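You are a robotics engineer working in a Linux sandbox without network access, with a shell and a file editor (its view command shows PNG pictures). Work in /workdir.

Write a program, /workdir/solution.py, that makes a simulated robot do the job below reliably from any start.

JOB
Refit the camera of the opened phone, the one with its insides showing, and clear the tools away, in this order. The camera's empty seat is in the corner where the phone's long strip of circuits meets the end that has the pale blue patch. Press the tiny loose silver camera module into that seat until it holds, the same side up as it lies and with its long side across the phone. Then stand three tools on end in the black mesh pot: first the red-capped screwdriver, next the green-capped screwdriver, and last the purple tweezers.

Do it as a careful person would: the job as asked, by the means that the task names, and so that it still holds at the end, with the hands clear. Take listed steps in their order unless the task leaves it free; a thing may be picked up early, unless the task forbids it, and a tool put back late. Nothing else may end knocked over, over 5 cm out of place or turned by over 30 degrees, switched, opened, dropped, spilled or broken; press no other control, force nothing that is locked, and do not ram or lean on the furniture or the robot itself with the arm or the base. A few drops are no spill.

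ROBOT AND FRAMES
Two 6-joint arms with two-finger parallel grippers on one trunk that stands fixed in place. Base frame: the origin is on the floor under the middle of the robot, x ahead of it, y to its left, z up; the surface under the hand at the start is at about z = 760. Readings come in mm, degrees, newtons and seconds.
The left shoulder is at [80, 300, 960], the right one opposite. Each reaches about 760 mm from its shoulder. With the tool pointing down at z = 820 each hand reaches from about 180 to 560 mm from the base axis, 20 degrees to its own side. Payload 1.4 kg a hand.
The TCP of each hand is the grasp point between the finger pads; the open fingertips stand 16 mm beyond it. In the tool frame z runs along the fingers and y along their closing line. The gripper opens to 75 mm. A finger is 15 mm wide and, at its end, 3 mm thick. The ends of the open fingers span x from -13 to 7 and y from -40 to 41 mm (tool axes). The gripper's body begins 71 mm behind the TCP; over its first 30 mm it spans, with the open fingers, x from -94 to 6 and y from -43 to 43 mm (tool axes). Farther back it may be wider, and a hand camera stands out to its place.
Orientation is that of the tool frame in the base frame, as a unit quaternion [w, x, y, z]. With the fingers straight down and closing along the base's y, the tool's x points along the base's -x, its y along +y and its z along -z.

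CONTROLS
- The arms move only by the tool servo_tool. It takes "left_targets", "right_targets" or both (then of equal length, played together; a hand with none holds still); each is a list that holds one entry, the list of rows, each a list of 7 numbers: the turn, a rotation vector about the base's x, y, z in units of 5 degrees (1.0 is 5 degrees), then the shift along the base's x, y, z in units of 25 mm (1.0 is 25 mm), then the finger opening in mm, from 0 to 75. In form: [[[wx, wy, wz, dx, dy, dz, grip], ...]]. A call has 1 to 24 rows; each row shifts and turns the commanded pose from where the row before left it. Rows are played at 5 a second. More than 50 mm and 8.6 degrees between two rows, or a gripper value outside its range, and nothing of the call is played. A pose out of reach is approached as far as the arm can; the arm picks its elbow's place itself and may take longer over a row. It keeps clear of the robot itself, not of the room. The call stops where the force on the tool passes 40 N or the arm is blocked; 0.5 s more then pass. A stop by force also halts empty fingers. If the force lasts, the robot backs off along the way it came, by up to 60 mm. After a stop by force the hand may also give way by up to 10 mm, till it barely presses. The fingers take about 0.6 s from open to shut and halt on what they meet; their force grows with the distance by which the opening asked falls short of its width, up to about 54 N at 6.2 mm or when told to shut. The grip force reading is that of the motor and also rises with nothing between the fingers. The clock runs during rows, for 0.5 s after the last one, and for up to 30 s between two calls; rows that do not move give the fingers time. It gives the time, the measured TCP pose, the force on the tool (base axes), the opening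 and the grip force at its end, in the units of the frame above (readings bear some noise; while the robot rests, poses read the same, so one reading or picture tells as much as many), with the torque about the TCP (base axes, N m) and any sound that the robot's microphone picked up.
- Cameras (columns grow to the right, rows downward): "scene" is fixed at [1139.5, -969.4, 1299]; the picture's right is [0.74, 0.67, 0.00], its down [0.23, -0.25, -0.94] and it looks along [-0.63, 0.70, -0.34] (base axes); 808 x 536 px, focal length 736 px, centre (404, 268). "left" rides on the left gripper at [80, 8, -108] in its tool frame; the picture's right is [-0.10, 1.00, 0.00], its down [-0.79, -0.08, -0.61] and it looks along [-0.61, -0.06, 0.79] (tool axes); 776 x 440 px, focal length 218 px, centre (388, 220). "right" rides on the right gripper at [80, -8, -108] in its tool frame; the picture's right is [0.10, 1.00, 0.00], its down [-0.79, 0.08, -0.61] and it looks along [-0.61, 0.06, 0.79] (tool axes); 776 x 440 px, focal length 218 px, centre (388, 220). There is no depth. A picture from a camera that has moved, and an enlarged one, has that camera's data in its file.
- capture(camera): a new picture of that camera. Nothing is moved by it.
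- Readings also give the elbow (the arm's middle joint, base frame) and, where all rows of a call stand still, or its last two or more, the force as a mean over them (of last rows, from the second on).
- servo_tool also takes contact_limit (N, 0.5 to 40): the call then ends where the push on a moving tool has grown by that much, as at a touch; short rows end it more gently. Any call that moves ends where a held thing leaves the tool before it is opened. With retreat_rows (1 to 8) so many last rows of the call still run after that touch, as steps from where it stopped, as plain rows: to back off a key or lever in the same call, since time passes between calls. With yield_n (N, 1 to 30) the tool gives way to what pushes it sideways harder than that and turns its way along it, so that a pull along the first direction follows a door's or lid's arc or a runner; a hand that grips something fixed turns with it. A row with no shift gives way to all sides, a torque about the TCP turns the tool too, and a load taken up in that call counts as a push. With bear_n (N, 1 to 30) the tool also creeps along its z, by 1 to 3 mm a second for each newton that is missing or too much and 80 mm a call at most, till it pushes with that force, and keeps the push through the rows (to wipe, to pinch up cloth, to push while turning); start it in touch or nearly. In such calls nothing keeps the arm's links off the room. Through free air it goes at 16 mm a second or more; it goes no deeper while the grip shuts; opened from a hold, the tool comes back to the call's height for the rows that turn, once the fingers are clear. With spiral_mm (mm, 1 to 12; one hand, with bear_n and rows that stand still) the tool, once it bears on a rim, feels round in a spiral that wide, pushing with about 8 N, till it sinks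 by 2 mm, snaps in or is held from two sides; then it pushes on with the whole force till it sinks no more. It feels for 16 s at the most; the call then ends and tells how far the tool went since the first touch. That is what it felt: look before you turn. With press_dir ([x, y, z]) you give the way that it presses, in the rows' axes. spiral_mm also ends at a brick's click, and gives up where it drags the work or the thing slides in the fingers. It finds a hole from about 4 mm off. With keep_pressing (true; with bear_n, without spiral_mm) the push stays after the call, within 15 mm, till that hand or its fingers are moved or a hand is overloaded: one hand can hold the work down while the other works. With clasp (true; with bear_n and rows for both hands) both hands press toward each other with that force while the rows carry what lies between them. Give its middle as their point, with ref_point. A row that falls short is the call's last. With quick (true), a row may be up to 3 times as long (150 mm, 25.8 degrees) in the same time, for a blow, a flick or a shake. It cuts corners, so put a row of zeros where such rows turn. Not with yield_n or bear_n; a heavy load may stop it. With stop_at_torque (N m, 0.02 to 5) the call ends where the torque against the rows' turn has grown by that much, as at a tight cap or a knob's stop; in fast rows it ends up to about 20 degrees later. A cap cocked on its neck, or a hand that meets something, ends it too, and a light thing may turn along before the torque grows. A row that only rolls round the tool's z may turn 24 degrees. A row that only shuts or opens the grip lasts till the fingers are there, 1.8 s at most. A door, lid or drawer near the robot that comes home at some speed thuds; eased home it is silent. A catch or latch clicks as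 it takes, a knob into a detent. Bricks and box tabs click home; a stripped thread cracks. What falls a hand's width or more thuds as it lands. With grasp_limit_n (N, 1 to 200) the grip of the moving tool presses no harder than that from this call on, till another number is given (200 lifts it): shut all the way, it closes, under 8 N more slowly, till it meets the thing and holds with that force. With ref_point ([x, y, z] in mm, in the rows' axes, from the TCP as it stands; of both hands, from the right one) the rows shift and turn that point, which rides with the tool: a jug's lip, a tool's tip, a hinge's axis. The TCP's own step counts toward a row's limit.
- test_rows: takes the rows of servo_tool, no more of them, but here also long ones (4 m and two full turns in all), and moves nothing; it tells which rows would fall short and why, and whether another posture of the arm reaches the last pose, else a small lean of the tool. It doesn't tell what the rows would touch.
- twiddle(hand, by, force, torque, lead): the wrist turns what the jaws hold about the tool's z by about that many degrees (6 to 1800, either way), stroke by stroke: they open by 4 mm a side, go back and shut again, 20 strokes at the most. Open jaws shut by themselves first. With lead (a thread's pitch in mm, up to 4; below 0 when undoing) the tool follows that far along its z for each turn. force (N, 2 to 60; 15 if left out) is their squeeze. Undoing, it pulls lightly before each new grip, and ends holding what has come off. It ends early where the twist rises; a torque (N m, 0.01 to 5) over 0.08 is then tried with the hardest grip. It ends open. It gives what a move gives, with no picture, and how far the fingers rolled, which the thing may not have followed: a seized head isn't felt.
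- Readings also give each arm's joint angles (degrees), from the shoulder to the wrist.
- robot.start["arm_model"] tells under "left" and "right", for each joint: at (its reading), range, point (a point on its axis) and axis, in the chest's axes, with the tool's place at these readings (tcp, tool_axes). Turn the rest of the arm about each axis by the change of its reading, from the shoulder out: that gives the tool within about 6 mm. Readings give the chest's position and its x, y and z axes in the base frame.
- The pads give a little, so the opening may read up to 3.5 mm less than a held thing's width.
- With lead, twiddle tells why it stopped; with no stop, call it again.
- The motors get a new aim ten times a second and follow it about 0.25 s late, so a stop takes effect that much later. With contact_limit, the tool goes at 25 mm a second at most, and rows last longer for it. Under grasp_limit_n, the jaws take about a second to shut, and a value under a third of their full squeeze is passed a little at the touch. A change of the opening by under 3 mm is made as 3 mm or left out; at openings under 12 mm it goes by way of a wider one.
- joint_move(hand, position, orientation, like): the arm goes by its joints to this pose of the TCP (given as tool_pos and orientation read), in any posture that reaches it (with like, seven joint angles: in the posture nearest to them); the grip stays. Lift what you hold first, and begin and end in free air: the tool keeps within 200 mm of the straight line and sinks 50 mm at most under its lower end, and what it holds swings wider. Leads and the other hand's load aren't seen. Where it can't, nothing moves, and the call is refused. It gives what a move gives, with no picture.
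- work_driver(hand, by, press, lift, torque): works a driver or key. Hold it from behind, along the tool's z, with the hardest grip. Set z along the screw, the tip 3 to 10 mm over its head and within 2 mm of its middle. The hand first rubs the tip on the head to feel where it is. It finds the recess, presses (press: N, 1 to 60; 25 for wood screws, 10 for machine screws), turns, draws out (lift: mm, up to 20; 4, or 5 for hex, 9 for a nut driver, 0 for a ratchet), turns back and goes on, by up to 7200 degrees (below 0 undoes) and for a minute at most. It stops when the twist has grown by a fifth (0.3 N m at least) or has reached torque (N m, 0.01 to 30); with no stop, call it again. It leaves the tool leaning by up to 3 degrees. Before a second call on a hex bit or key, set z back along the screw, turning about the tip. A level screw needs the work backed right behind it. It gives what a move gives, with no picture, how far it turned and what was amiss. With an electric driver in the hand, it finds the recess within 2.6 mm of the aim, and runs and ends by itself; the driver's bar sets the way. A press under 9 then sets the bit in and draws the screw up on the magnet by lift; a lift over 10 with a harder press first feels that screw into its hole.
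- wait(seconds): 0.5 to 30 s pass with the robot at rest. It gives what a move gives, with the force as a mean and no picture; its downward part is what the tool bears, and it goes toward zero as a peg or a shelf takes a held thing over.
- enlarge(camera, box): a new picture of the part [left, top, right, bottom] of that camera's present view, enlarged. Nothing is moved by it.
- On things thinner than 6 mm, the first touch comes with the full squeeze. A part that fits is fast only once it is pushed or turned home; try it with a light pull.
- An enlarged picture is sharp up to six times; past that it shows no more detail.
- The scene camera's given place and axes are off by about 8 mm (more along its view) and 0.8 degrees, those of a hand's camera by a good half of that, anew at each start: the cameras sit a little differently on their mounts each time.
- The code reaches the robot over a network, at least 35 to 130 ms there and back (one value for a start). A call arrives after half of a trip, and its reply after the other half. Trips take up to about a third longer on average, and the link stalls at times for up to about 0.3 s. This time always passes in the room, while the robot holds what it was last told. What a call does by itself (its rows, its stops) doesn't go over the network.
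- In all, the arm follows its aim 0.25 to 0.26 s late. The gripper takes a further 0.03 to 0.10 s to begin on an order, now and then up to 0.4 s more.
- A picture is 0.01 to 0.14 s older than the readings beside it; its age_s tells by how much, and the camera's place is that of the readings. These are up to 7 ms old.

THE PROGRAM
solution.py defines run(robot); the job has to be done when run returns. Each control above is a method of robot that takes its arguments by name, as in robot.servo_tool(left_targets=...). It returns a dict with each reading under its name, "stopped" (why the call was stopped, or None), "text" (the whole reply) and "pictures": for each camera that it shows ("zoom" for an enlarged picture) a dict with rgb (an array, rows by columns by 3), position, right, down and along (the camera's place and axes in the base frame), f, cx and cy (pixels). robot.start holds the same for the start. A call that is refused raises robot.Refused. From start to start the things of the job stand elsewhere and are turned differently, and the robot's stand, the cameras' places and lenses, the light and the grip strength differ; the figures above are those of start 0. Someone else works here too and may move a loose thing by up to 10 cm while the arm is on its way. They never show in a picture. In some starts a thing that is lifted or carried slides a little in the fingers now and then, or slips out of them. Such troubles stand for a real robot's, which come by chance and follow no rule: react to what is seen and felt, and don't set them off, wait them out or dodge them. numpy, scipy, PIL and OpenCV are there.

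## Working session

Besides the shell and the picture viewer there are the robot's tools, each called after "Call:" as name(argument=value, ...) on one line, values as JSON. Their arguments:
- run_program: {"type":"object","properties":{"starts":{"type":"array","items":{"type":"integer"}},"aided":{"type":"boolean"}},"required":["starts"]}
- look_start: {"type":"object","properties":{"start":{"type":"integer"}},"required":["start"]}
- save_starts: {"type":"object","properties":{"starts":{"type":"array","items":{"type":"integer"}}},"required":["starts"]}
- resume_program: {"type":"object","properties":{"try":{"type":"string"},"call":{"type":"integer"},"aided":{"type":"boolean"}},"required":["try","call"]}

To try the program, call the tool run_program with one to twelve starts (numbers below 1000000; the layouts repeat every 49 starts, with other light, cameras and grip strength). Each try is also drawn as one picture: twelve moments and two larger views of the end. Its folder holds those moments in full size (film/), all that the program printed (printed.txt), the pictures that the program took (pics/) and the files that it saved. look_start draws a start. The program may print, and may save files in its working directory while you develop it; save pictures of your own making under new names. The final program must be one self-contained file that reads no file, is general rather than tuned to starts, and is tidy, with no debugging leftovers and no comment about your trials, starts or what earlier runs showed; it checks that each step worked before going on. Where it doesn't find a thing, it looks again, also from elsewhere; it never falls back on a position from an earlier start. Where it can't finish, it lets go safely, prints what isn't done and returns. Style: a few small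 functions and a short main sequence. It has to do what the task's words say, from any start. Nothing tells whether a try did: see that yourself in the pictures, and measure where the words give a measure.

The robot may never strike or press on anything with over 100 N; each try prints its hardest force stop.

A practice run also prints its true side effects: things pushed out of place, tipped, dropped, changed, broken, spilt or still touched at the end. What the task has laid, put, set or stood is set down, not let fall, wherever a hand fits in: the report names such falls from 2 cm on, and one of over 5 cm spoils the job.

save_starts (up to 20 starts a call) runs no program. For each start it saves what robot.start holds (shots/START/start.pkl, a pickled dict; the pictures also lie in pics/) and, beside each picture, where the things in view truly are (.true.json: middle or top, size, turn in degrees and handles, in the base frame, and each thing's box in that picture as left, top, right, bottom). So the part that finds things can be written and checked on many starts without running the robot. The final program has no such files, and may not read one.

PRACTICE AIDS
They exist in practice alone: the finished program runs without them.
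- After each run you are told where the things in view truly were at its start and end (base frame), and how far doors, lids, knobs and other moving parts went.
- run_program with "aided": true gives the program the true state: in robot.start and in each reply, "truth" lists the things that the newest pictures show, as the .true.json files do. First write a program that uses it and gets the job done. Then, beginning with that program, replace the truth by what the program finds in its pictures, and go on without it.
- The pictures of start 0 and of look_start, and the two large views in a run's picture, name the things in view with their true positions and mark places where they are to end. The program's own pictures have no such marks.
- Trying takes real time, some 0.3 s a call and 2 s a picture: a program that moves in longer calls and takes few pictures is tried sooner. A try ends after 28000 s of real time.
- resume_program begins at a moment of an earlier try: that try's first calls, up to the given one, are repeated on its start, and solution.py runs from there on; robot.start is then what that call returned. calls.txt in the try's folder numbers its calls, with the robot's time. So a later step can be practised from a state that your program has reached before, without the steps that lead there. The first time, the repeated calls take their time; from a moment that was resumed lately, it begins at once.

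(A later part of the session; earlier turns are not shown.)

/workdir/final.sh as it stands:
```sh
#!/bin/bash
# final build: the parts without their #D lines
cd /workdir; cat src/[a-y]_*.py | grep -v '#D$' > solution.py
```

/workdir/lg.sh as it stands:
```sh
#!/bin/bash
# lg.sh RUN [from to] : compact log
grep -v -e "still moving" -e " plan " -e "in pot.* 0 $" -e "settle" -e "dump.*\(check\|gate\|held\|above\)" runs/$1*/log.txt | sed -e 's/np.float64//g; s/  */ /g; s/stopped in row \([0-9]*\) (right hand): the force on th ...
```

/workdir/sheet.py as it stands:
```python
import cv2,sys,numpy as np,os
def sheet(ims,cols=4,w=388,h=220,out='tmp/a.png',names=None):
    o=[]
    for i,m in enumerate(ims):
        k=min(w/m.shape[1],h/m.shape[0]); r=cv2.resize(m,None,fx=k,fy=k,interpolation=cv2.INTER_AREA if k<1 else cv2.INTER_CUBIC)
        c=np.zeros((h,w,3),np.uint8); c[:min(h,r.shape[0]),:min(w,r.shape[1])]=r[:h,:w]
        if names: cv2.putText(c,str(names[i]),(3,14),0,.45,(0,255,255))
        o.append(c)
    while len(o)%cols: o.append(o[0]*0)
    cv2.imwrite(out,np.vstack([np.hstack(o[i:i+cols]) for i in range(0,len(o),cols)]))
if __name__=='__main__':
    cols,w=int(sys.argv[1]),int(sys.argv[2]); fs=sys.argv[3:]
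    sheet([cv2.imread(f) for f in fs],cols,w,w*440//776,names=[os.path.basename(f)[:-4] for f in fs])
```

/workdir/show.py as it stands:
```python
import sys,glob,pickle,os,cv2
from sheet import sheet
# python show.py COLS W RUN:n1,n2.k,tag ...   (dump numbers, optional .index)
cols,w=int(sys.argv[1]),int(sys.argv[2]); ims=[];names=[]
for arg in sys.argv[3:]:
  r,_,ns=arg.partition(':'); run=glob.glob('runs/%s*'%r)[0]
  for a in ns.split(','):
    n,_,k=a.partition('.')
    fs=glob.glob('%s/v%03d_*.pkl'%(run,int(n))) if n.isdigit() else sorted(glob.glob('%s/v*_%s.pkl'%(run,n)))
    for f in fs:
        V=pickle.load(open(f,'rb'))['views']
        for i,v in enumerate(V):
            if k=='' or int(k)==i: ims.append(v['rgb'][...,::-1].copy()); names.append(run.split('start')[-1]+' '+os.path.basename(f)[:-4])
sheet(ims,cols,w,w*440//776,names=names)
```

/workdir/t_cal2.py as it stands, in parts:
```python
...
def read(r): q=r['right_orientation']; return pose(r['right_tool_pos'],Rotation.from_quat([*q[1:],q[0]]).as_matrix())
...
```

Call:
run_program(starts=[3,31,46,222])

```text
start 3: the program ran to its end; ended at 399 s after 287 calls; force stops 0; side effects: none; picture: runs/040_start3/film.png
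truly, at the start (base frame, mm): opened phone middle [477.0, -140.0, 763.0], turned 21.0 degrees; red-capped screwdriver middle [528.0, -267.0, 766.0], turned 87.0 degrees; pen pot middle [666.0, -122.0, 809.0], turned 70.0 degrees; green-capped screwdriver middle [532.0, -310.0, 766.0], turned 87.0 degrees; purple tweezers middle [653.0, -313.0, 766.0], turned 39.0 degrees; steel pry card middle [513.0, -310.0, 760.0], turned -138.0 degrees; heating plate switch middle [513.0, -418.0, 780.0], turned to -11.0 degrees (shut -11.0, open 11.0); opened phone side key middle [426.0, -119.0, 764.0], slid to -0.0 (shut 0.0, open 1.0); green swivel cap middle [593.0, -302.0, 770.0], turned to -2.9 degrees (shut 0.0, open 360.0); red swivel cap middle [589.0, -259.0, 770.0], turned to -2.9 degrees (shut 0.0, open 360.0); steel tweezers leg middle [598.0, -329.0, 763.0], turned to -0.0 degrees (shut 0.0, open 1.0); steel tweezers middle [593.0, -325.0, 763.0], turned -154.0 degrees; camera module middle [590.0, -170.0, 761.0], turned -82.0 degrees; purple tweezers leg middle [649.0, -313.0, 766.0], turned to -0.0 degrees (shut 0.0, open 1.0); heating plate dial middle [514.0, -541.0, 788.0], turned to 0.0 degrees (shut 0.0, open 240.0); used phone battery middle [450.0, -555.0, 762.0], turned -94.0 degrees
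truly, at the end (base frame, mm): opened phone middle [476.0, -139.0, 763.0], turned 21.0 degrees; red-capped screwdriver middle [528.0, -267.0, 766.0], turned 87.0 degrees; pen pot middle [666.0, -122.0, 809.0], turned 70.0 degrees; green-capped screwdriver middle [532.0, -310.0, 766.0], turned 87.0 degrees; purple tweezers middle [653.0, -313.0, 766.0], turned 39.0 degrees; steel pry card middle [513.0, -310.0, 760.0], turned -138.0 degrees; heating plate switch middle [513.0, -418.0, 780.0], turned to -11.0 degrees (shut -11.0, open 11.0); camera module middle [405.0, -147.0, 763.0], turned -159.0 degrees; opened phone side key middle [425.0, -118.0, 764.0], slid to -0.0 (shut 0.0, open 1.0); green swivel cap middle [593.0, -302.0, 770.0], turned to -2.9 degrees (shut 0.0, open 360.0); red swivel cap middle [589.0, -259.0, 770.0], turned to -3.0 degrees (shut 0.0, open 360.0); steel tweezers leg middle [598.0, -329.0, 763.0], turned to -0.0 degrees (shut 0.0, open 1.0); steel tweezers middle [593.0, -325.0, 763.0], turned -154.0 degrees; white phone middle [556.0, 79.0, 765.0], turned -85.0 degrees; yellowed phone case middle [556.0, 79.0, 765.0], turned -85.0 degrees; heating plate dial middle [514.0, -541.0, 788.0], turned to 0.0 degrees (shut 0.0, open 240.0)
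truly, parts that move: heating plate switch turns from -11 (shut) to 11 (open) degrees: -11 at the start, -11 to -11 on the way, -11 at the end; opened phone side key slides from 0 (shut) to 1 (open) mm: -0 at the start, -0 to -0 on the way, -0 at the end; green swivel cap turns from 0 (shut) to 360 (open) degrees: -2.9 at the start, -2.9 to -2.9 on the way, -2.9 at the end; red swivel cap turns from 0 (shut) to 360 (open) degrees: -2.9 at the start, -3 to -2.9 on the way, -3 at the end; steel tweezers leg turns from 0 (shut) to 1 (open) degrees: -0 at the start, -0 to -0 on the way, -0 at the end; purple tweezers leg turns from 0 (shut) to 1 (open) degrees: -0 at the start, -0 to -0 on the way, -0 at the end; heating plate dial turns from 0 (shut) to 240 (open) degrees: 0 at the start, 0 to 0 on the way, 0 at the end; white phone side key slides from 0 (shut) to 1 (open) mm: -0 at the start, -0 to -0 on the way, -0 at the end
Trying again: the fingers missed the camera module
Trying again: the fingers missed the camera module
flipped
True

start 31: the program ran to its end; ended at 564 s after 402 calls; force stops 0; side effects: none; picture: runs/040_start31/film.png
truly, at the start (base frame, mm): opened phone middle [330.0, -177.0, 763.0], turned -17.0 degrees; red-capped screwdriver middle [378.0, -267.0, 766.0], turned 87.0 degrees; pen pot middle [511.0, -188.0, 809.0], turned -98.0 degrees; green-capped screwdriver middle [382.0, -310.0, 766.0], turned 87.0 degrees; purple tweezers middle [503.0, -313.0, 766.0], turned 39.0 degrees; green swivel cap middle [443.0, -302.0, 770.0], turned to -2.9 degrees (shut 0.0, open 360.0); red swivel cap middle [439.0, -259.0, 770.0], turned to -2.9 degrees (shut 0.0, open 360.0); steel pry card middle [363.0,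 -310.0, 760.0], turned -138.0 degrees; steel tweezers leg middle [448.0, -329.0, 763.0], turned to -0.0 degrees (shut 0.0, open 1.0); steel tweezers middle [443.0, -325.0, 763.0], turned -154.0 degrees; purple tweezers leg middle [499.0, -313.0, 766.0], turned to -0.0 degrees (shut 0.0, open 1.0); heating plate switch middle [363.0, -418.0, 780.0], turned to -11.0 degrees (shut -11.0, open 11.0); tape roll middle [516.0, -370.0, 770.0], turned -160.0 degrees; camera module middle [440.0, -170.0, 761.0], turned -82.0 degrees; bubble wrap middle [532.0, -366.0, 761.0], its own corners [[483.0, -314.0, 761.0], [477.0, -410.0, 761.0], [581.0, -418.0, 761.0], [587.0, -322.0, 761.0]], 100% lying open; screen heating plate middle [461.0, -494.0, 771.0], turned -93.0 degrees
truly, at the end (base frame, mm): opened phone middle [330.0, -177.0, 763.0], turned -17.0 degrees; red-capped screwdriver middle [378.0, -267.0, 766.0], turned 87.0 degrees; pen pot middle [570.0, -193.0, 809.0], turned -101.0 degrees; green-capped screwdriver middle [382.0, -310.0, 766.0], turned 87.0 degrees; purple tweezers middle [503.0, -313.0, 766.0], turned 39.0 degrees; steel pry card middle [363.0, -310.0, 760.0], turned -138.0 degrees; green swivel cap middle [443.0, -302.0, 770.0], turned to -2.9 degrees (shut 0.0, open 360.0); red swivel cap middle [439.0, -259.0, 770.0], turned to -2.9 degrees (shut 0.0, open 360.0); steel tweezers leg middle [448.0, -329.0, 763.0], turned to -0.0 degrees (shut 0.0, open 1.0); steel tweezers middle [443.0, -325.0, 763.0], turned -154.0 degrees; heating plate switch middle [363.0, -418.0, 780.0], turned to -11.0 degrees (shut -11.0, open 11.0); purple tweezers leg middle [499.0, -313.0, 766.0], turned to -0.0 degrees (shut 0.0, open 1.0); tape roll middle [516.0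, -370.0, 770.0], turned -160.0 degrees; white phone middle [406.0, 79.0, 765.0], turned -85.0 degrees; yellowed phone case middle [406.0, 79.0, 765.0], turned -85.0 degrees; bubble wrap middle [532.0, -366.0, 761.0], its own corners [[483.0, -314.0, 761.0], [477.0, -410.0, 761.0], [581.0, -418.0, 761.0], [587.0, -322.0, 761.0]], 100% lying open
truly, parts that move: green swivel cap turns from 0 (shut) to 360 (open) degrees: -2.9 at the start, -2.9 to -2.9 on the way, -2.9 at the end; red swivel cap turns from 0 (shut) to 360 (open) degrees: -2.9 at the start, -2.9 to -2.9 on the way, -2.9 at the end; steel tweezers leg turns from 0 (shut) to 1 (open) degrees: -0 at the start, -0 to -0 on the way, -0 at the end; purple tweezers leg turns from 0 (shut) to 1 (open) degrees: -0 at the start, -0 to -0 on the way, -0 at the end; heating plate switch turns from -11 (shut) to 11 (open) degrees: -11 at the start, -11 to -11 on the way, -11 at the end; heating plate dial turns from 0 (shut) to 240 (open) degrees: 0 at the start, 0 to 0 on the way, 0 at the end; cracked black phone side key slides from 0 (shut) to 1 (open) mm: -0 at the start, -0 to -0 on the way, -0 at the end; white phone side key slides from 0 (shut) to 1 (open) mm: -0 at the start, -0 to -0 on the way, -0 at the end
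flipped
Trying again: stopped in row 7 (right hand): the held thing left the tool
True

start 46: the program ran to its end; ended at 491 s after 350 calls; force stops 0; side effects: none; picture: runs/040_start46/film.png
truly, at the start (base frame, mm): opened phone middle [283.0, -155.0, 763.0], turned 97.0 degrees; red-capped screwdriver middle [378.0, -267.0, 766.0], turned 87.0 degrees; pen pot middle [527.0, -158.0, 809.0], turned -126.0 degrees; green-capped screwdriver middle [382.0, -310.0, 766.0], turned 87.0 degrees; purple tweezers middle [503.0, -313.0, 766.0], turned 39.0 degrees; green swivel cap middle [443.0, -302.0, 770.0], turned to -2.9 degrees (shut 0.0, open 360.0); steel pry card middle [363.0, -310.0, 760.0], turned -138.0 degrees; red swivel cap middle [439.0, -259.0, 770.0], turned to -2.9 degrees (shut 0.0, open 360.0); steel tweezers leg middle [448.0, -329.0, 763.0], turned to -0.0 degrees (shut 0.0, open 1.0); steel tweezers middle [443.0, -325.0, 763.0], turned -154.0 degrees; purple tweezers leg middle [499.0, -313.0, 766.0], turned to -0.0 degrees (shut 0.0, open 1.0); heating plate switch middle [363.0, -418.0, 780.0], turned to -11.0 degrees (shut -11.0, open 11.0); tape roll middle [516.0, -370.0, 770.0], turned -160.0 degrees; camera module middle [440.0, -170.0, 761.0], turned -82.0 degrees; bubble wrap middle [532.0, -366.0, 761.0], its own corners [[483.0, -314.0, 761.0], [477.0, -410.0, 761.0], [581.0, -418.0, 761.0], [587.0, -322.0, 761.0]], 100% lying open; screen heating plate middle [461.0, -494.0, 771.0], turned -93.0 degrees
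truly, at the end (base frame, mm): opened phone middle [283.0, -155.0, 763.0], turned 97.0 degrees; red-capped screwdriver middle [378.0, -267.0, 766.0], turned 87.0 degrees; pen pot middle [470.0, -96.0, 809.0], turned -126.0 degrees; green-capped screwdriver middle [382.0, -310.0, 766.0], turned 87.0 degrees; purple tweezers middle [503.0, -313.0, 766.0], turned 39.0 degrees; steel pry card middle [363.0, -310.0, 760.0], turned -138.0 degrees; green swivel cap middle [443.0, -302.0, 770.0], turned to -2.9 degrees (shut 0.0, open 360.0); red swivel cap middle [439.0, -259.0, 770.0], turned to -2.9 degrees (shut 0.0, open 360.0); steel tweezers leg middle [448.0, -329.0, 763.0], turned to -0.0 degrees (shut 0.0, open 1.0); steel tweezers middle [443.0, -325.0, 763.0], turned -154.0 degrees; heating plate switch middle [363.0, -418.0, 780.0], turned to -11.0 degrees (shut -11.0, open 11.0); purple tweezers leg middle [499.0, -313.0, 766.0], turned to -0.0 degrees (shut 0.0, open 1.0); camera module middle [272.0, -225.0, 763.0], turned -83.0 degrees; tape roll middle [516.0, -370.0, 770.0], turned -160.0 degrees; opened phone side key middle [250.0, -199.0, 764.0], slid to -0.0 (shut 0.0, open 1.0); white phone middle [406.0, 79.0, 765.0], turned -85.0 degrees
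truly, parts that move: green swivel cap turns from 0 (shut) to 360 (open) degrees: -2.9 at the start, -2.9 to -2.9 on the way, -2.9 at the end; red swivel cap turns from 0 (shut) to 360 (open) degrees: -2.9 at the start, -2.9 to -2.9 on the way, -2.9 at the end; steel tweezers leg turns from 0 (shut) to 1 (open) degrees: -0 at the start, -0 to -0 on the way, -0 at the end; purple tweezers leg turns from 0 (shut) to 1 (open) degrees: -0 at the start, -0 to -0 on the way, -0 at the end; heating plate switch turns from -11 (shut) to 11 (open) degrees: -11 at the start, -11 to -11 on the way, -11 at the end; heating plate dial turns from 0 (shut) to 240 (open) degrees: 0 at the start, 0 to 0 on the way, 0 at the end; opened phone side key slides from 0 (shut) to 1 (open) mm: -0 at the start, -0 to -0 on the way, -0 at the end; cracked black phone side key slides from 0 (shut) to 1 (open) mm: -0 at the start, -0 to -0 on the way, -0 at the end
flipped
True

start 222: the program ran to its end; ended at 594 s after 426 calls; force stops 2, the hardest at 40 N; side effects: none; picture: runs/040_start222/film.png
truly, at the start (base frame, mm): opened phone middle [340.0, -200.0, 763.0], turned -106.0 degrees; red-capped screwdriver middle [428.0, -317.0, 766.0], turned 87.0 degrees; pen pot middle [591.0, -166.0, 809.0], turned 36.0 degrees; green-capped screwdriver middle [432.0, -360.0, 766.0], turned 87.0 degrees; purple tweezers middle [553.0, -363.0, 766.0], turned 39.0 degrees; steel pry card middle [413.0, -360.0, 760.0], turned -138.0 degrees; red swivel cap middle [489.0, -309.0, 770.0], turned to -2.9 degrees (shut 0.0, open 360.0); green swivel cap middle [493.0, -352.0, 770.0], turned to -2.9 degrees (shut 0.0, open 360.0); camera module middle [490.0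, -220.0, 761.0], turned -82.0 degrees; steel tweezers leg middle [498.0, -379.0, 763.0], turned to -0.0 degrees (shut 0.0, open 1.0); steel tweezers middle [493.0, -375.0, 763.0], turned -154.0 degrees; heating plate switch middle [413.0, -468.0, 780.0], turned to -11.0 degrees (shut -11.0, open 11.0); purple tweezers leg middle [549.0, -363.0, 766.0], turned to -0.0 degrees (shut 0.0, open 1.0); tape roll middle [566.0, -420.0, 770.0], turned -160.0 degrees; bubble wrap middle [582.0, -416.0, 761.0], its own corners [[533.0, -364.0, 761.0], [527.0, -460.0, 761.0], [631.0, -468.0, 761.0], [637.0, -372.0, 761.0]], 100% lying open; cracked black phone middle [455.0, -54.0, 764.0], turned -88.0 degrees
truly, at the end (base frame, mm): opened phone middle [340.0, -200.0, 763.0], turned -106.0 degrees; red-capped screwdriver middle [428.0, -317.0, 766.0], turned 87.0 degrees; pen pot middle [556.0, -203.0, 809.0], turned 36.0 degrees; green-capped screwdriver middle [432.0, -360.0, 766.0], turned 87.0 degrees; purple tweezers middle [553.0, -363.0, 766.0], turned 39.0 degrees; steel pry card middle [413.0, -360.0, 760.0], turned -138.0 degrees; red swivel cap middle [489.0, -309.0, 770.0], turned to -2.9 degrees (shut 0.0, open 360.0); green swivel cap middle [493.0, -352.0, 770.0], turned to -2.9 degrees (shut 0.0, open 360.0); opened phone side key middle [388.0, -172.0, 764.0], slid to -0.0 (shut 0.0, open 1.0); steel tweezers leg middle [498.0, -379.0, 763.0], turned to -0.0 degrees (shut 0.0, open 1.0); steel tweezers middle [493.0, -375.0, 763.0], turned -154.0 degrees; heating plate switch middle [413.0, -468.0, 780.0], turned to -11.0 degrees (shut -11.0, open 11.0); camera module middle [377.0, -139.0, 763.0], turned 73.0 degrees; purple tweezers leg middle [549.0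, -363.0, 766.0], turned to -0.0 degrees (shut 0.0, open 1.0); tape roll middle [566.0, -420.0, 770.0], turned -160.0 degrees; white phone middle [456.0, 29.0, 765.0], turned -85.0 degrees
truly, parts that move: red swivel cap turns from 0 (shut) to 360 (open) degrees: -2.9 at the start, -2.9 to -2.9 on the way, -2.9 at the end; green swivel cap turns from 0 (shut) to 360 (open) degrees: -2.9 at the start, -2.9 to -2.9 on the way, -2.9 at the end; steel tweezers leg turns from 0 (shut) to 1 (open) degrees: -0 at the start, -0 to -0 on the way, -0 at the end; heating plate switch turns from -11 (shut) to 11 (open) degrees: -11 at the start, -11 to -11 on the way, -11 at the end; purple tweezers leg turns from 0 (shut) to 1 (open) degrees: -0 at the start, -0 to -0 on the way, -0 at the end; heating plate dial turns from 0 (shut) to 240 (open) degrees: 0 at the start, 0 to 0 on the way, 0 at the end; white phone side key slides from 0 (shut) to 1 (open) mm: -0 at the start, -0 to -0 on the way, -0 at the end; opened phone side key slides from 0 (shut) to 1 (open) mm: -0 at the start, -0 to -0 on the way, -0 at the end
Trying again: stopped in row 1 (right hand): the force on the tool passed its limit at 40 N (the readings are from after the stop)
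Trying again: stopped in row 2 (right hand): the force on the tool passed its limit at 40 N (the readings are from after the stop)
flipped
True
```

```bash
cd /workdir && for s in 3 31 46 222; do echo == $s; ./lg.sh 040_start$s/ 2>/dev/null | head -0; grep -e "turn over" -e tipped.\\[ -e FLIPPED -e "seek module" -e TROUBLE -e "find module" runs/040_start$s/log.txt | sed 's/np.float64//g; s/  */ /g' | cut -c1-130 | head -30; done
```

```text
== 3
89 find module [ 572.95 -159.84 763. ] yaw 7.7 0.79
89 turn over [-10.55 0. 14.47] yaw 180.0 (-6, 36, 10, 18) at [ 535. -210. 763.] yaw 7.7
117 TROUBLE the fingers missed the camera module [] [ 544.55 -165.56 790.19] yaw -170.6 12.0
138 find module [ 575.37 -158.65 763. ] yaw 3.5 0.84
138 turn over [ 0. -0.81 14.1 ] yaw 90.0 (0, -10, 16, 24) at [ 460. -240. 763.] yaw 3.5
174 TROUBLE the fingers missed the camera module [] [ 574.74 -161.45 800.98] yaw 93.8 12.0
203 find module [ 578.5 -155.72 763. ] yaw 0.5 0.81
203 turn over [-0. -6.81 14.1 ] yaw 90.0 (-6, -10, 16, 24) at [ 475. -225. 763.] yaw 0.5
297 tipped [(0.6771595629027468), (0.7373055463534093)]
297 FLIPPED
323 find module [ 472.46 -234.89 763. ] yaw -179.6 0.78
== 31
88 find module [ 442.79 -173.21 763. ] yaw 7.3 0.82
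88 turn over [ 0. 0. 13.] yaw 90.0 (0, 0, 16, 24) at [ 460. -195. 763.] yaw 7.3
174 tipped [(0.5831808486913065), (0.0)]
219 tipped [(0.3734383274248026), (0.9105246977257422)]
219 FLIPPED
246 find module [ 410.99 -346.18 763. ] yaw 16.4 0.46
255 seek module False [ 216.7 -155.86 765. ] yaw 84.7 0.59 0.0
255 seek module True [225.9 -95.07 765. ] yaw 88.5 0.55 0.0
264 seek module False [ 470.14 -417.21 765. ] yaw 178.4 0.52 0.0
264 seek module True [ 393.24 -289.23 765. ] yaw 132.6 0.69 0.0
269 seek module False [ 273.2 -184.86 765. ] yaw 73.2 0.55 3.8777778
269 seek module True [ 276.33 -127.88 765. ] yaw 170.7 0.45 4.1
276 seek module False [ 530.98 -198.96 765. ] yaw 95.5 0.54 0.0
276 seek module True [ 457.58 -193.93 765. ] yaw 6.0 0.92 0.0
276 turn over [ 0. 0. 13.] yaw 90.0 (0, 0, 16, 24) at [ 460. -195. 763.] yaw 6.1
361 tipped [(0.595424679976242), (0.40401953268667556)]
407 tipped [(0.6816283069881789), (0.7476441146168167)]
431 find module [ 455.65 -195.64 763. ] yaw 5.8 0.83
462 TROUBLE stopped in row 7 (right hand): the held thing left the tool [] [ 432.6 -140.73 794.17] yaw 117.5 0.0
482 find module [ 448.96 -161.25 763. ] yaw 19.6 0.84
== 46
86 find module [ 443.8 -173.77 763. ] yaw 6.5 0.76
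86 turn over [ 0. -0.81 14.1 ] yaw 90.0 (0, -10, 16, 24) at [ 385. -195. 763.] yaw 6.5
172 tipped [(0.5699924430903612), (0.3660957059539827)]
215 tipped [(0.4112867608288873), (0.9693893689376776)]
215 FLIPPED
238 find module [ 444.82 -334.3 763. ] yaw 23.5 0.46
248 seek module False [ 215.16 -229.92 765. ] yaw 90.8 0.6 0.0
248 seek module True [ 359.36 -273.49 765. ] yaw 3.0 0.7 0.0
256 seek module False [ 491.13 -373.34 765. ] yaw 88.8 0.63 0.0
256 seek module True [ 395.15 -288.53 765. ] yaw 131.4 0.7 0.0
263 seek module False [ 316.5 -209.49 765. ] yaw 6.3 0.62 3.7444444
263 seek module True [262.05 -99.71 765. ] yaw 83.7 0.69 4.5
268 seek module False [ 317.47 -209.12 765. ] yaw 6.6 0.62 3.6555555
268 seek module True [ 383.89 -191.58 765. ] yaw 7.6 0.94 0.0
268 turn over [ 0. 0. 13.] yaw 90.0 (0, 0, 16, 24) at [ 385. -210. 763.] yaw 7.7
350 tipped [(0.5639116117201866), (0.40998656133394723)]
394 tipped [(0.7106606666288696), (0.8121335941003434)]
416 find module [ 385.77 -209.22 763. ] yaw 10.1 0.66
== 222
87 find module [ 494.82 -219.84 763. ] yaw 8.0 0.83
87 turn over [-10.55 0. 14.47] yaw 180.0 (-6, 36, 10, 18) at [ 460. -255. 763.] yaw 8.0
110 TROUBLE stopped in row 1 (right hand): the force on the tool passed its limit at 40 N (the readings are from after the stop) [
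131 find module [ 494.76 -217.57 763. ] yaw 7.5 0.87
131 turn over [-10.55 0. 14.47] yaw 180.0 (-6, 36, 10, 18) at [ 430. -255. 763.] yaw -12.5
154 TROUBLE stopped in row 2 (right hand): the force on the tool passed its limit at 40 N (the readings are from after the stop) [
178 find module [ 494.97 -216.39 763. ] yaw 10.8 0.87
178 turn over [-10.55 0. 14.47] yaw 180.0 (-6, 36, 10, 18) at [ 445. -255. 763.] yaw -9.2
264 tipped [(0.5927975513362068), (0.35980730366875324)]
309 tipped [(0.39519638556251874), (0.9481128468828834)]
309 FLIPPED
332 find module [ 463.76 -394.18 763. ] yaw 15.4 0.47
341 seek module False [ 374.22 -195.78 765. ] yaw 68.8 0.48 4.5
341 seek module True [ 347.92 -165.29 765. ] yaw 163.2 0.53 1.5
347 seek module False [ 520.2 -198.05 765. ] yaw 83.3 0.54 0.0
347 seek module True [ 445.26 -249.08 765. ] yaw 168.9 0.94 0.0
352 seek module False [ 535.2 -369.87 765. ] yaw 41.0 0.61 0.0
352 seek module True [ 446.79 -334.33 765. ] yaw 133.1 0.7 0.0
358 seek module False [ 294.29 -155.39 765. ] yaw 147.7 0.61 0.0
358 seek module True [ 345.84 -263.8 765. ] yaw 62.0 0.67 4.5
364 seek module False [ 490.95 -315.28 765. ] yaw 12.2 0.58 0.0
364 seek module True [ 444.63 -249.87 765. ] yaw 169.1 0.95 0.0
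364 turn over [-0. -0. 13.] yaw -90.0 (0, 0, 16, 24) at [ 445. -255. 763.] yaw -10.9
455 tipped [(0.5777268667221443), (0.3763847700028756)]
500 tipped [(0.7242725510736673), (0.7596602918232495)]
523 find module [ 440.17 -253.52 763. ] yaw 169.3 0.79
```

```bash
cd /workdir; awk '$1>=87 && $1<=205' runs/040_start222/log.txt | grep -v -e "foot seen" -e "in pot" -e "dump.*scene" | sed 's/  */ /g' | cut -c1-220; awk '$2>96 && $2<114' runs/040_start222/calls.txt; python show.py 3 640 040_start222:5,9,13
```

```text
87 dump 2 over
87 find pot [ 561.59 -202.61 766. ] yaw 3.1 0.89
87 find phone [ 345.32 -199.99 763. ] yaw -106.1 0.7
87 find module [ 494.82 -219.84 763. ] yaw 8.0 0.83
87 turn over [-10.55 0. 14.47] yaw 180.0 (-6, 36, 10, 18) at [ 460. -255. 763.] yaw 8.0
96 pot bared 0
100 confirm camera module [-1.5 0.07 0. ] yaw 0.4 0.62
100 dump 5 confirm
100 settle 1.5 0 [ 11.65 3.01 -17.78] False
101 settle 1.5 1 [4.31 1.94 2.85] False
102 settle 1.5 2 [-0.9 0.24 0.5 ] False
102 step [ 0.9 -0.24 8.5 ] [-3.9, -0.7, 1.0]
102 step [ 1.3 -0.14 7.69] [-4.0, -1.6, 1.9]
103 step [ 0.12 -0.21 5.03] [-2.3, -0.1, 0.8]
104 step [-0.06 1.03 2.62] [-2.8, -1.0, 0.7]
105 step [-0.8 0.82 -0.94] [-5.4, -0.4, 2.0]
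106 bear 3 tip [ 491.04 -219.4 762.83] w 18.1 [-6.2, -1.4, 6.4] []
106 touch [-0.88 0.81 -1.5 ]
110 TROUBLE stopped in row 1 (right hand): the force on the tool passed its limit at 40 N (the readings are from after the stop) ['stops so far: 1, the hardest at 40 N'] [ 490.63 -218.85 781.48] yaw -171.2 0.0
131 dump 6 over
131 find pot [ 561.43 -202.17 766. ] yaw 1.7 0.91
131 find phone [ 345.1 -199.63 763. ] yaw -106.0 0.72
131 find module [ 494.76 -217.57 763. ] yaw 7.5 0.87
131 turn over [-10.55 0. 14.47] yaw 180.0 (-6, 36, 10, 18) at [ 430. -255. 763.] yaw -12.5
139 pot bared 0
142 confirm camera module [-0.6 -0.12 0. ] yaw 1.3 0.6
142 dump 9 confirm
142 settle 1.5 0 [ 12.54 2.11 -17.95] False
144 settle 1.5 1 [5.13 0.52 2.91] False
145 settle 1.5 2 [-3.16 -0.98 -1.32] False
145 settle 1.5 3 [-1.76 -0.91 0.07] False
146 settle 1.5 4 [ 0.47 -0.44 1.49] False
146 step [-0.47 0.44 7.51] [4.0, 1.6, -2.0]
147 step [-1.33 0.23 6.85] [-1.4, 0.2, 0.9]
148 step [-1.88 -0.07 4.59] [-3.4, 0.6, 2.3]
148 step [-0.62 0.14 1.09] [-3.5, 0.1, 1.1]
150 bear 3 tip [ 492. -218.27 762.89] w 18.1 [-4.8, 0.1, 6.5] ['stops so far: 1, the hardest at 40 N']
150 touch [-0.78 -0.12 -1.43]
154 TROUBLE stopped in row 2 (right hand): the force on the tool passed its limit at 40 N (the readings are from after the stop) ['stops so far: 2, the hardest at 40 N'] [ 497.05 -216.18 789.05] yaw -171.1 0.0
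162 still moving [ 0. -0.13 0.22 -0.2 0. 0.01]
178 dump 10 over
178 find pot [ 561.46 -202.07 766. ] yaw 0.4 0.9
178 find phone [ 344.79 -200.13 763. ] yaw -106.1 0.71
178 find module [ 494.97 -216.39 763. ] yaw 10.8 0.87
178 turn over [-10.55 0. 14.47] yaw 180.0 (-6, 36, 10, 18) at [ 445. -255. 763.] yaw -9.2
187 pot bared 0
190 confirm camera module [-0.9 0.11 0. ] yaw -0.3 0.59
190 dump 13 confirm
190 settle 1.5 0 [ 13.71 1.53 -17.66] False
191 settle 1.5 1 [6.42 0.36 4.16] False
192 settle 1.5 2 [-3.96 -1.75 -1.91] False
193 settle 1.5 3 [-1.47 -1.35 -0.12] False
194 settle 1.5 4 [-1.28 -0.34 -0.04] False
194 step [1.28 0.34 9.04] [1.5, 1.1, 2.3]
194 step [-1.93 -1.16 6.68] [1.0, 0.5, -1.0]
195 step [-2.6 -1.32 3.35] [-2.3, 0.2, 2.1]
196 step [-1.16 -1.09 -0.31] [-4.7, -0.5, 1.6]
198 bear 3 tip [ 492.63 -217.77 762.87] w 18.1 [-5.9, -0.1, 6.5] ['stops so far: 2, the hardest at 40 N']
198 touch [-0.97 -1.06 -1.47]
201 shut [4.83 0.53 1.43] 9.7
201 pot bared 0
201 carry 0.0 [ 434.58 -253.32 777.47] yaw 170.8 lifts [0. 0. 0. 0. 0. 0. 0. 0. 0. 0. 0. 0. 0.]
201 settle 1.5 0 [ 0. 0. 15.03] False
202 settle 1.5 1 [ 7.16 0.64 11.69] False
203 settle 1.5 2 [-0.53 -1.13 -0.28] False
60 96.3 s servo_tool
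61 96.3 s capture
62 98.5 s servo_tool
63 99.5 s wait
64 99.6 s enlarge
65 100.9 s servo_tool
66 101.7 s servo_tool
67 102.4 s servo_tool
68 103.2 s servo_tool
69 103.9 s servo_tool
70 104.7 s servo_tool
71 106.4 s servo_tool
72 107.2 s servo_tool
73 108.5 s servo_tool
74 110.0 s wait
75 112.0 s servo_tool
```

View /workdir/tmp/a.png

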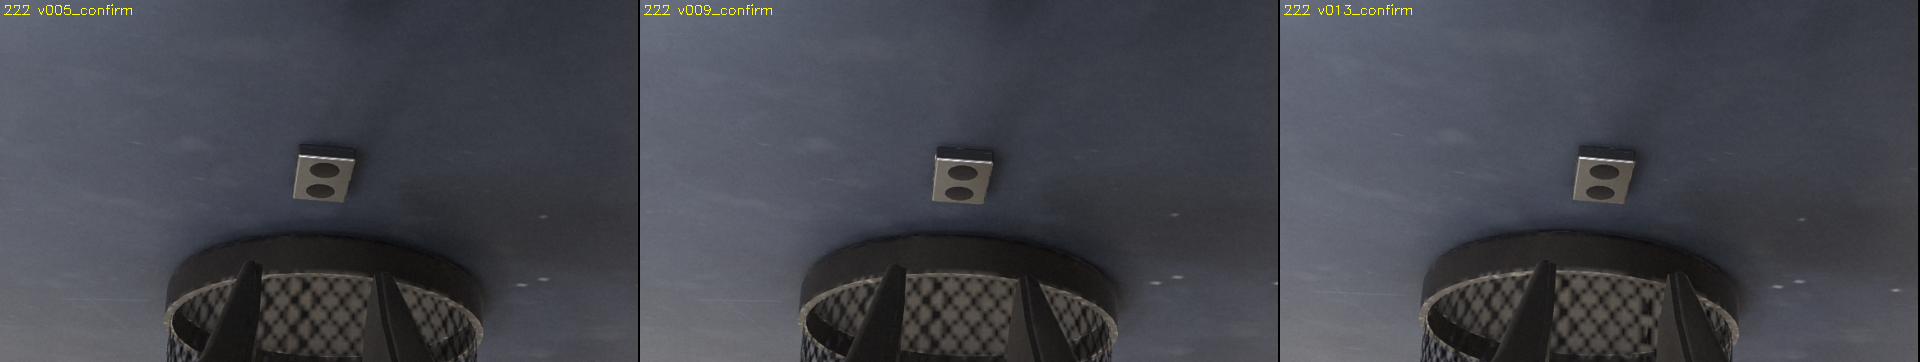

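```bash
cd /workdir && for f in $(grep -l "limit at 40" runs/0[23]*/log.txt); do echo == $f; grep -B22 -m1 "limit at 40" $f | grep -e " grip " -e " touch " -e "limit at" -e " shut " -e " carry " -e " bear " | sed 's/  */ /g' | cut -c1-250 | tail -4;  grep -B80 -m1 "limit at 40" $f | grep " grip " | tail -1| sed 's/  */ /g'; done; echo; grep -h -B45 "missed the camera" runs/0{24,25,26,31,32}_*/log.txt | grep -e " grip " -e " shut " -e " touch " | sed 's/  */ /g' | cut -c1-120
```

```text
== runs/020_start13/log.txt
319 bear 3 tip [ 388.89 -144.44 766.11] w 27.9 [-5.3, -3.4, 6.4] []
319 touch [-1.36 -0.73 2.86]
322 shut [ 3.33 1.13 -0.08] 15.4
323 TROUBLE stopped in row 2 (right hand): the force on the tool passed its limit at 40 N (the readings are from after the stop); the commanded pose is now the measured one ['stops so far: 1, the hardest at 40 N', 'stopped in row 2 (right hand): the 
301 grip [-0. 0.81 14.1 ] yaw 90.0 (10, 16, 28) goal [ 445. -150. 763.] yaw 140.2 False
== runs/024_start210/log.txt
87 grip [-0. 0.81 14.1 ] yaw -90.0 (0, -10, 16, 28) goal [ 348.59 -212.11 772. ] yaw -6.7 True
107 TROUBLE stopped in row 1 (right hand): the force on the tool passed its limit at 40 N (the readings are from after the stop); the commanded pose is now the measured one ['stops so far: 1, the hardest at 40 N'] [ 533.56 -169.72 776.94] yaw -81.9 2
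87 grip [-0. 0.81 14.1 ] yaw -90.0 (0, -10, 16, 28) goal [ 348.59 -212.11 772. ] yaw -6.7 True

92 grip [-4.55 0. 14.47] yaw 180.0 (0, 36, 10, 22) goal [ 385. -210. 763.] yaw 68.2 False
116 touch [-2.73 -1.75 -2.88]
119 shut [6. 1.31 3.25] 0.0
```

```bash
cd /workdir && ./final.sh && wc -l solution.py && awk 'length>120{print FILENAME": "FNR": "length}' solution.py; grep -n -i -e "log(" -e "dump" -e "fmt(" -e "#D" -e "open(" -e "truth" -e pickle solution.py | grep -v "np.log("; python - <<'EOF'
import ast,builtins,re
src=open('solution.py').read(); t=ast.parse(src)
defined=set(); used={}
for n in ast.walk(t):
    if isinstance(n,(ast.FunctionDef,ast.ClassDef)): defined.add(n.name)
    elif isinstance(n,ast.arg): defined.add(n.arg)
    elif isinstance(n,ast.Name):
        if isinstance(n.ctx,ast.Store): defined.add(n.id)
        else: used[n.id]=used.get(n.id,0)+1
    elif isinstance(n,ast.alias): defined.add((n.asname or n.name).split('.')[0])
    elif isinstance(n,ast.ExceptHandler) and n.name: defined.add(n.name)
    elif isinstance(n,ast.Attribute): used[n.attr]=used.get(n.attr,0)+1; defined.add(n.attr)
print('undefined',[u for u in used if u not in defined and not hasattr(builtins,u)])
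print('unused',[d for d in defined if d not in used])
print('longest',sorted([(f.end_lineno-f.lineno+1,f.name) for f in ast.walk(t) if isinstance(f,ast.FunctionDef)])[-6:])
EOF
sed -n '/^# A way to take a thing/,/^def endings/p' solution.py | sed -n '18,200p'; sed -n '/- the camera module$/,/- the tools$/p' solution.py
```

```text
1128 solution.py
undefined []
unused ['run', '_']
longest [(17, 'matched_rays'), (17, 'search'), (17, 'turn_over'), (18, 'find_module'), (18, 'pick'), (23, 'press')]
        tool = pose(tips, pointing(spin, pitch)) @ pose([-min(6, pitch / 5), 0, -16])
        cost = abs(pitch) / 4 + (0 if flat else abs(along) / 2 + (16 - width))
        grips.append(Grip(thing, tool, along, pitch, width, round(width + (12 if flat else 8)), cost))
    return grips


# The module is tipped onto its long edge by taking it with the hand pitched forward and letting go pitched backward.
TIPPING = next(grip for grip in grips_of(BACK) if grip.pitch == 42 and grip.width == 16)
TIPPED = pose([0, -1, 5], pointing(90, -35)) @ pose([-6, 0, -16])


def hand_cost(bench, place, grip, way_in=STAND_OFF):
    """How awkward it is to hold the thing at that place; infinite where the hand can't be."""
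    tool = place @ grip.tool
    room = bench.room(tool, grip.opening)
    if room < 6 or bench.room(tool @ way_in, grip.opening) < 7:
        return np.inf
    to_tools = min([gap(tool, grip.opening, [top]) for top in bench.standing.values()], default=99.0)
    stretch, toward_wall = (40 - joints_of(tool)[2]) / 1.5, (tool[1, 3] - 100 * tool[1, 0] + 20) / 10
    return np.clip([20 - room, 20 - to_tools, stretch, toward_wall], 0, None).sum()


def grip_cost(bench, place, grip):
    """The cost of taking the thing there, which grows where the fingers may land on something beside it."""
    fingers = [(x, side * (grip.opening / 2 + y), 16) for x in range(-12, 8, 3) for y in (0, 3, 6) for side in (-1, 1)]
    ledges = bench.height_at(apply(place @ grip.tool, fingers)) - (place[2, 3] - TABLE - grip.thing.height)
    return hand_cost(bench, place, grip) + grip.cost + 40 * np.clip(ledges / 2 - 0.5, 0, 1).mean()


def cheapest(bench, choices):
    """The choice of (cost, ...) that costs least, with a little chance in it so that a second try differs."""
    possible = [choice for choice in choices if np.isfinite(choice[0])]
    return min(possible, key=lambda choice: choice[0] + bench.chance.uniform(0, 2), default=None)


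def bare_spots(bench, thing, place):
    """(cost, pose) in which the thing could lie clear of all else: first those near it and far from the mat's edge."""
    around = level_grid([0, 0, 0], (thing.half[0] + 25, 45), 5.0).reshape(-1, 3)
    under = (np.abs(around[:, :2]) < (thing.half[0] + 8, 18)).all(1)
    edge = bench_grid(2.0, 2.0)[np.argmax((bench.heights[:, 70:-70] > 0).mean(1) < 0.6), 0, 0]
    spots = [pose([x, y, TABLE + thing.height], turn("z", yaw) @ place[:3, :3])
             for x, y, yaw in product(range(280, 621, 15), range(-420, -79, 15), range(0, 360, 20))]
    costs = [np.linalg.norm(spot[:3] - place[:3], axis=0) @ [1, 0, 0, 0.05] + max(0.0, edge + 110 - spot[0, 3]) / 5
             for spot in spots]
    for index in np.argsort(costs):
        heights = bench.height_at(apply(spots[index], around))
        if heights[under].max() <= 1:
            yield costs[index] + 40 * heights.clip(0, 1).mean(), spots[index]


def turning_cost(grip, place, goal):
    """The cost of the hand's turn on a low carry, during which its body sweeps far over the bench."""
    return (spin_between(place @ grip.tool, goal @ grip.tool) / 45) ** 2 if grip.thing.small else 0.0


def regrip_cost(bench, onward, spot):
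    """The cost of going on from the spot with the best of the onward (grip, goal)."""
    return min(hand_cost(bench, spot, grip) + grip.cost + turning_cost(grip, spot, goal) for grip, goal in onward)


def tipping_cost(bench, spot):
    """The cost of tipping the module over at the spot, which brings the hand's body down close to the bench."""
    under_body = bench.height_at(apply(spot, level_grid([0, 72, 0], (48, 72), 4.0)))
    if under_body.max() > 7 or not bench.arm.reaches(spot @ TIPPED, 8.0) or bench.room_beside(spot @ TIPPED, 28) < 15:
        return np.inf
    return hand_cost(bench, spot, TIPPING) + 5 * under_body.mean()


def first_grips(bench, thing, place, flat):
    """(cost, grip) of the best ways to take the thing where it lies."""
    first = [(cost + bench.chance.uniform(0, 2 if flat else 8), grip) for grip in grips_of(thing, flat)
             if np.isfinite(cost := grip_cost(bench, place, grip))]
    return sorted(first, key=lambda choice: choice[0])[:30]


def plan_laying(bench, thing, place, first, cost_after):
    """One of the first (cost, grip), and a bare spot near the place for which cost_after(spot) is low."""
    choices = []
    for far, spot in bare_spots(bench, thing, place):
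        if np.isfinite(later := far + cost_after(spot)):
            choice = cheapest(bench, [(cost + hand_cost(bench, spot, grip) + later, grip, spot)
                                      for cost, grip in first])
            choices += [choice] if choice else []
        if len(choices) == 60:
            break
    if not choices:
        raise Failed(f"the hand has no room to move the {thing.name}")
    return cheapest(bench, choices)[1:]


def endings(bench, thing, place, goals):
# ---------------------------------------------------------------- the camera module

def seek(bench, view, face, centre):
    """The pose and score of what looks most like this face of the module, on whatever it may lie."""
    found, score = locate([view], face, centre, 70)
    ground = (bench.height_at(level_grid(found[:3, 3], (7, 4), 1.0, yaw_of(found))) % CLUTTER).mean()
    return locate([view], face, np.r_[found[:2, 3], TABLE + ground + face.height], 6)[0], score


def find_module(bench, phone):
    """The side of the module that is up (MODULE or BACK), its pose, and whether it lies flat on the bare mat."""
    module, score = locate(bench.views, MODULE)
    if score > MODULE.least and bench.height_at(module[:3, 3], 8) % CLUTTER == 0:
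        return MODULE, module, True
    spots, backs = (phone @ SEAT_IN_PHONE, bench.arm.stopped_at, module, phone, bench.taken_at), []
    for spot in (spot for spot in spots if spot is not None):
        centre = np.r_[spot[:2, 3], TABLE + 5]
        bench.travel(bench.raised(pose(centre, pointing(bearing_of(spot) + bench.chance.uniform(-60, 60)))))
        view = bench.arm.look(centre, 3)
        module, score = seek(bench, view, LENSES, centre)
        if score > LENSES.least:
            return MODULE, module, False
        backs.append(seek(bench, view, BACK, centre))
    module, score = max(backs, key=lambda back: back[1])
    if score < BACK.least:
        raise Failed("the camera module is not to be seen")
    return BACK, module, False


def turn_over(bench, module):
    """Lay a module that has fallen on its face on a bare spot; tip it onto its edge there, and on till it lies flat."""
    bench.mark(BACK, module)
    arm, first = bench.arm, first_grips(bench, BACK, module, False)
    grip, spot = plan_laying(bench, BACK, module, first, partial(tipping_cost, bench))
    pick(bench, module, grip)
    lay(bench, spot)
    for _ in range(4):
        pick(bench, spot, TIPPING)
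        spot = bench.taken_at
        for tool in (arm.tool(), spot @ TIPPED):
            arm.settle(shifted(tool, 18 * UP), 4.0, 3)
        arm.touch(spot @ TIPPED)
        let_go(arm, 10, 25)
        view = arm.look(spot[:3, 3], 4)
        if any(locate([view], face, spot[:3, 3], 12)[1] > 0.66 for face in (LENSES, BACK)):
            return


def lies_in(module, seat):
    """Whether the module lies in the seat's narrow bay, where it can be slid home but not taken."""
    off = np.linalg.inv(seat) @ module
    return abs(off[0, 3]) < 7 and abs(off[1, 3]) < 3.5 and abs(off[1, 0]) < 0.3


def module_in(arm, seat):
    """Where the module lies; it has to be in the seat."""
    module = confirm(arm.look(seat[:3, 3], 5), LENSES, shifted(seat, MODULE.height * UP), 0.6)
    if not lies_in(module, seat):
        raise Failed("the camera module has missed its seat")
    return module


def drop_in_seat(bench, goal):
    """Line the module up with the seat, both seen in one picture, let it go just over it and return the seat."""
    arm, over_seat = bench.arm, UP * (goal[2, 3] - TABLE - SEAT.height)
    beside = bench.raised(goal @ bench.hold.tool @ BESIDE, TABLE + 15)
    bench.carry(beside)
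    arm.settle(beside, 2.5, 4)
    view = arm.look(goal[:3, 3], 4)
    seat = confirm(view, SEAT, shifted(goal, -over_seat), 0.6, 6.0)
    module = confirm(view, LENSES, arm.tool() @ np.linalg.inv(bench.hold.tool), 0.6)
    tool = shifted(seat, over_seat) @ np.linalg.inv(module) @ arm.tool()
    arm.settle(shifted(tool, 6 * UP), 1.5, 4)
    arm.settle(tool, 0.5, 20)
    let_go(arm, 6, 36)
    return seat


def slide(arm, by):
    """Drag the module under the fingertips until they have gone a little farther than that, or it snaps in."""
    start, direction = arm.tool()[:2, 3], by / np.linalg.norm(by)
    for _ in range(6):
        if "snap" not in arm.heard and (arm.tool()[:2, 3] - start) @ direction < np.linalg.norm(by) + 2:
            arm.bear(1, 5, wipe=1.5 * direction)


def press(bench, module, seat):
    """Press the module home with the shut fingertips, whose narrow side must face the phone's end wall."""
    arm = bench.arm
    choice = cheapest(bench, [(hand_cost(bench, module, grip._replace(opening=0)) + abs(grip.pitch), grip)
                              for grip in grips_of(MODULE) if grip.width == 10])
    if not choice:
        raise Failed("the hand has no room to press the module")
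    hand = shifted(choice[1].tool, MODULE.height * UP)
    arm.set_grip(0)
    bench.travel(module @ hand @ STAND_OFF)
    if np.linalg.norm(arm.touch(sight(arm, MODULE, module, hand) @ hand)[:2]) > 3.5:
        raise Failed("the fingertips came down beside the camera module")
    for force in (10, 18, 30):
        arm.bear(force, 10)
        if "snap" in arm.heard and force > 10:
            break
    arm.bear(1, 12)
    snapped = "snap" in arm.heard
    slide(arm, (seat - module)[:2, 3])
    arm.settle(module @ hand @ STAND_OFF, 4.0, 5)
    if not snapped:
        raise Failed("the camera module has not snapped in")
    confirm(arm.look(module[:3, 3], 5), LENSES, module, 0.6)


def refit_camera(bench):
    """True once the module has snapped into its seat; False if it was only turned over or laid ready."""
    bench.look_over()
    phone = bench.find(PHONE)
    bench.mark(PHONE, phone)
    (side, module, flat), seat = find_module(bench, phone), phone @ SEAT_IN_PHONE
    if side is BACK:
        turn_over(bench, module)
        return False
    if not lies_in(module, seat):
        goal = take(bench, MODULE, module, [(0, seat @ pose(9 * UP, turn("z", spin))) for spin in (0, 180)], flat)
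        if goal is None:
            return False
        module = module_in(bench.arm, drop_in_seat(bench, goal))
    press(bench, module, seat)
    return True


# ---------------------------------------------------------------- the tools
```

```bash
cd /workdir && rm -rf tmp/src_v8 && cp -r src tmp/src_v8 && cp solution.py tmp/final_v8.py; md5sum solution.py
```

```text
1704f33499c6319a0abe24a666210ea7  solution.py
```

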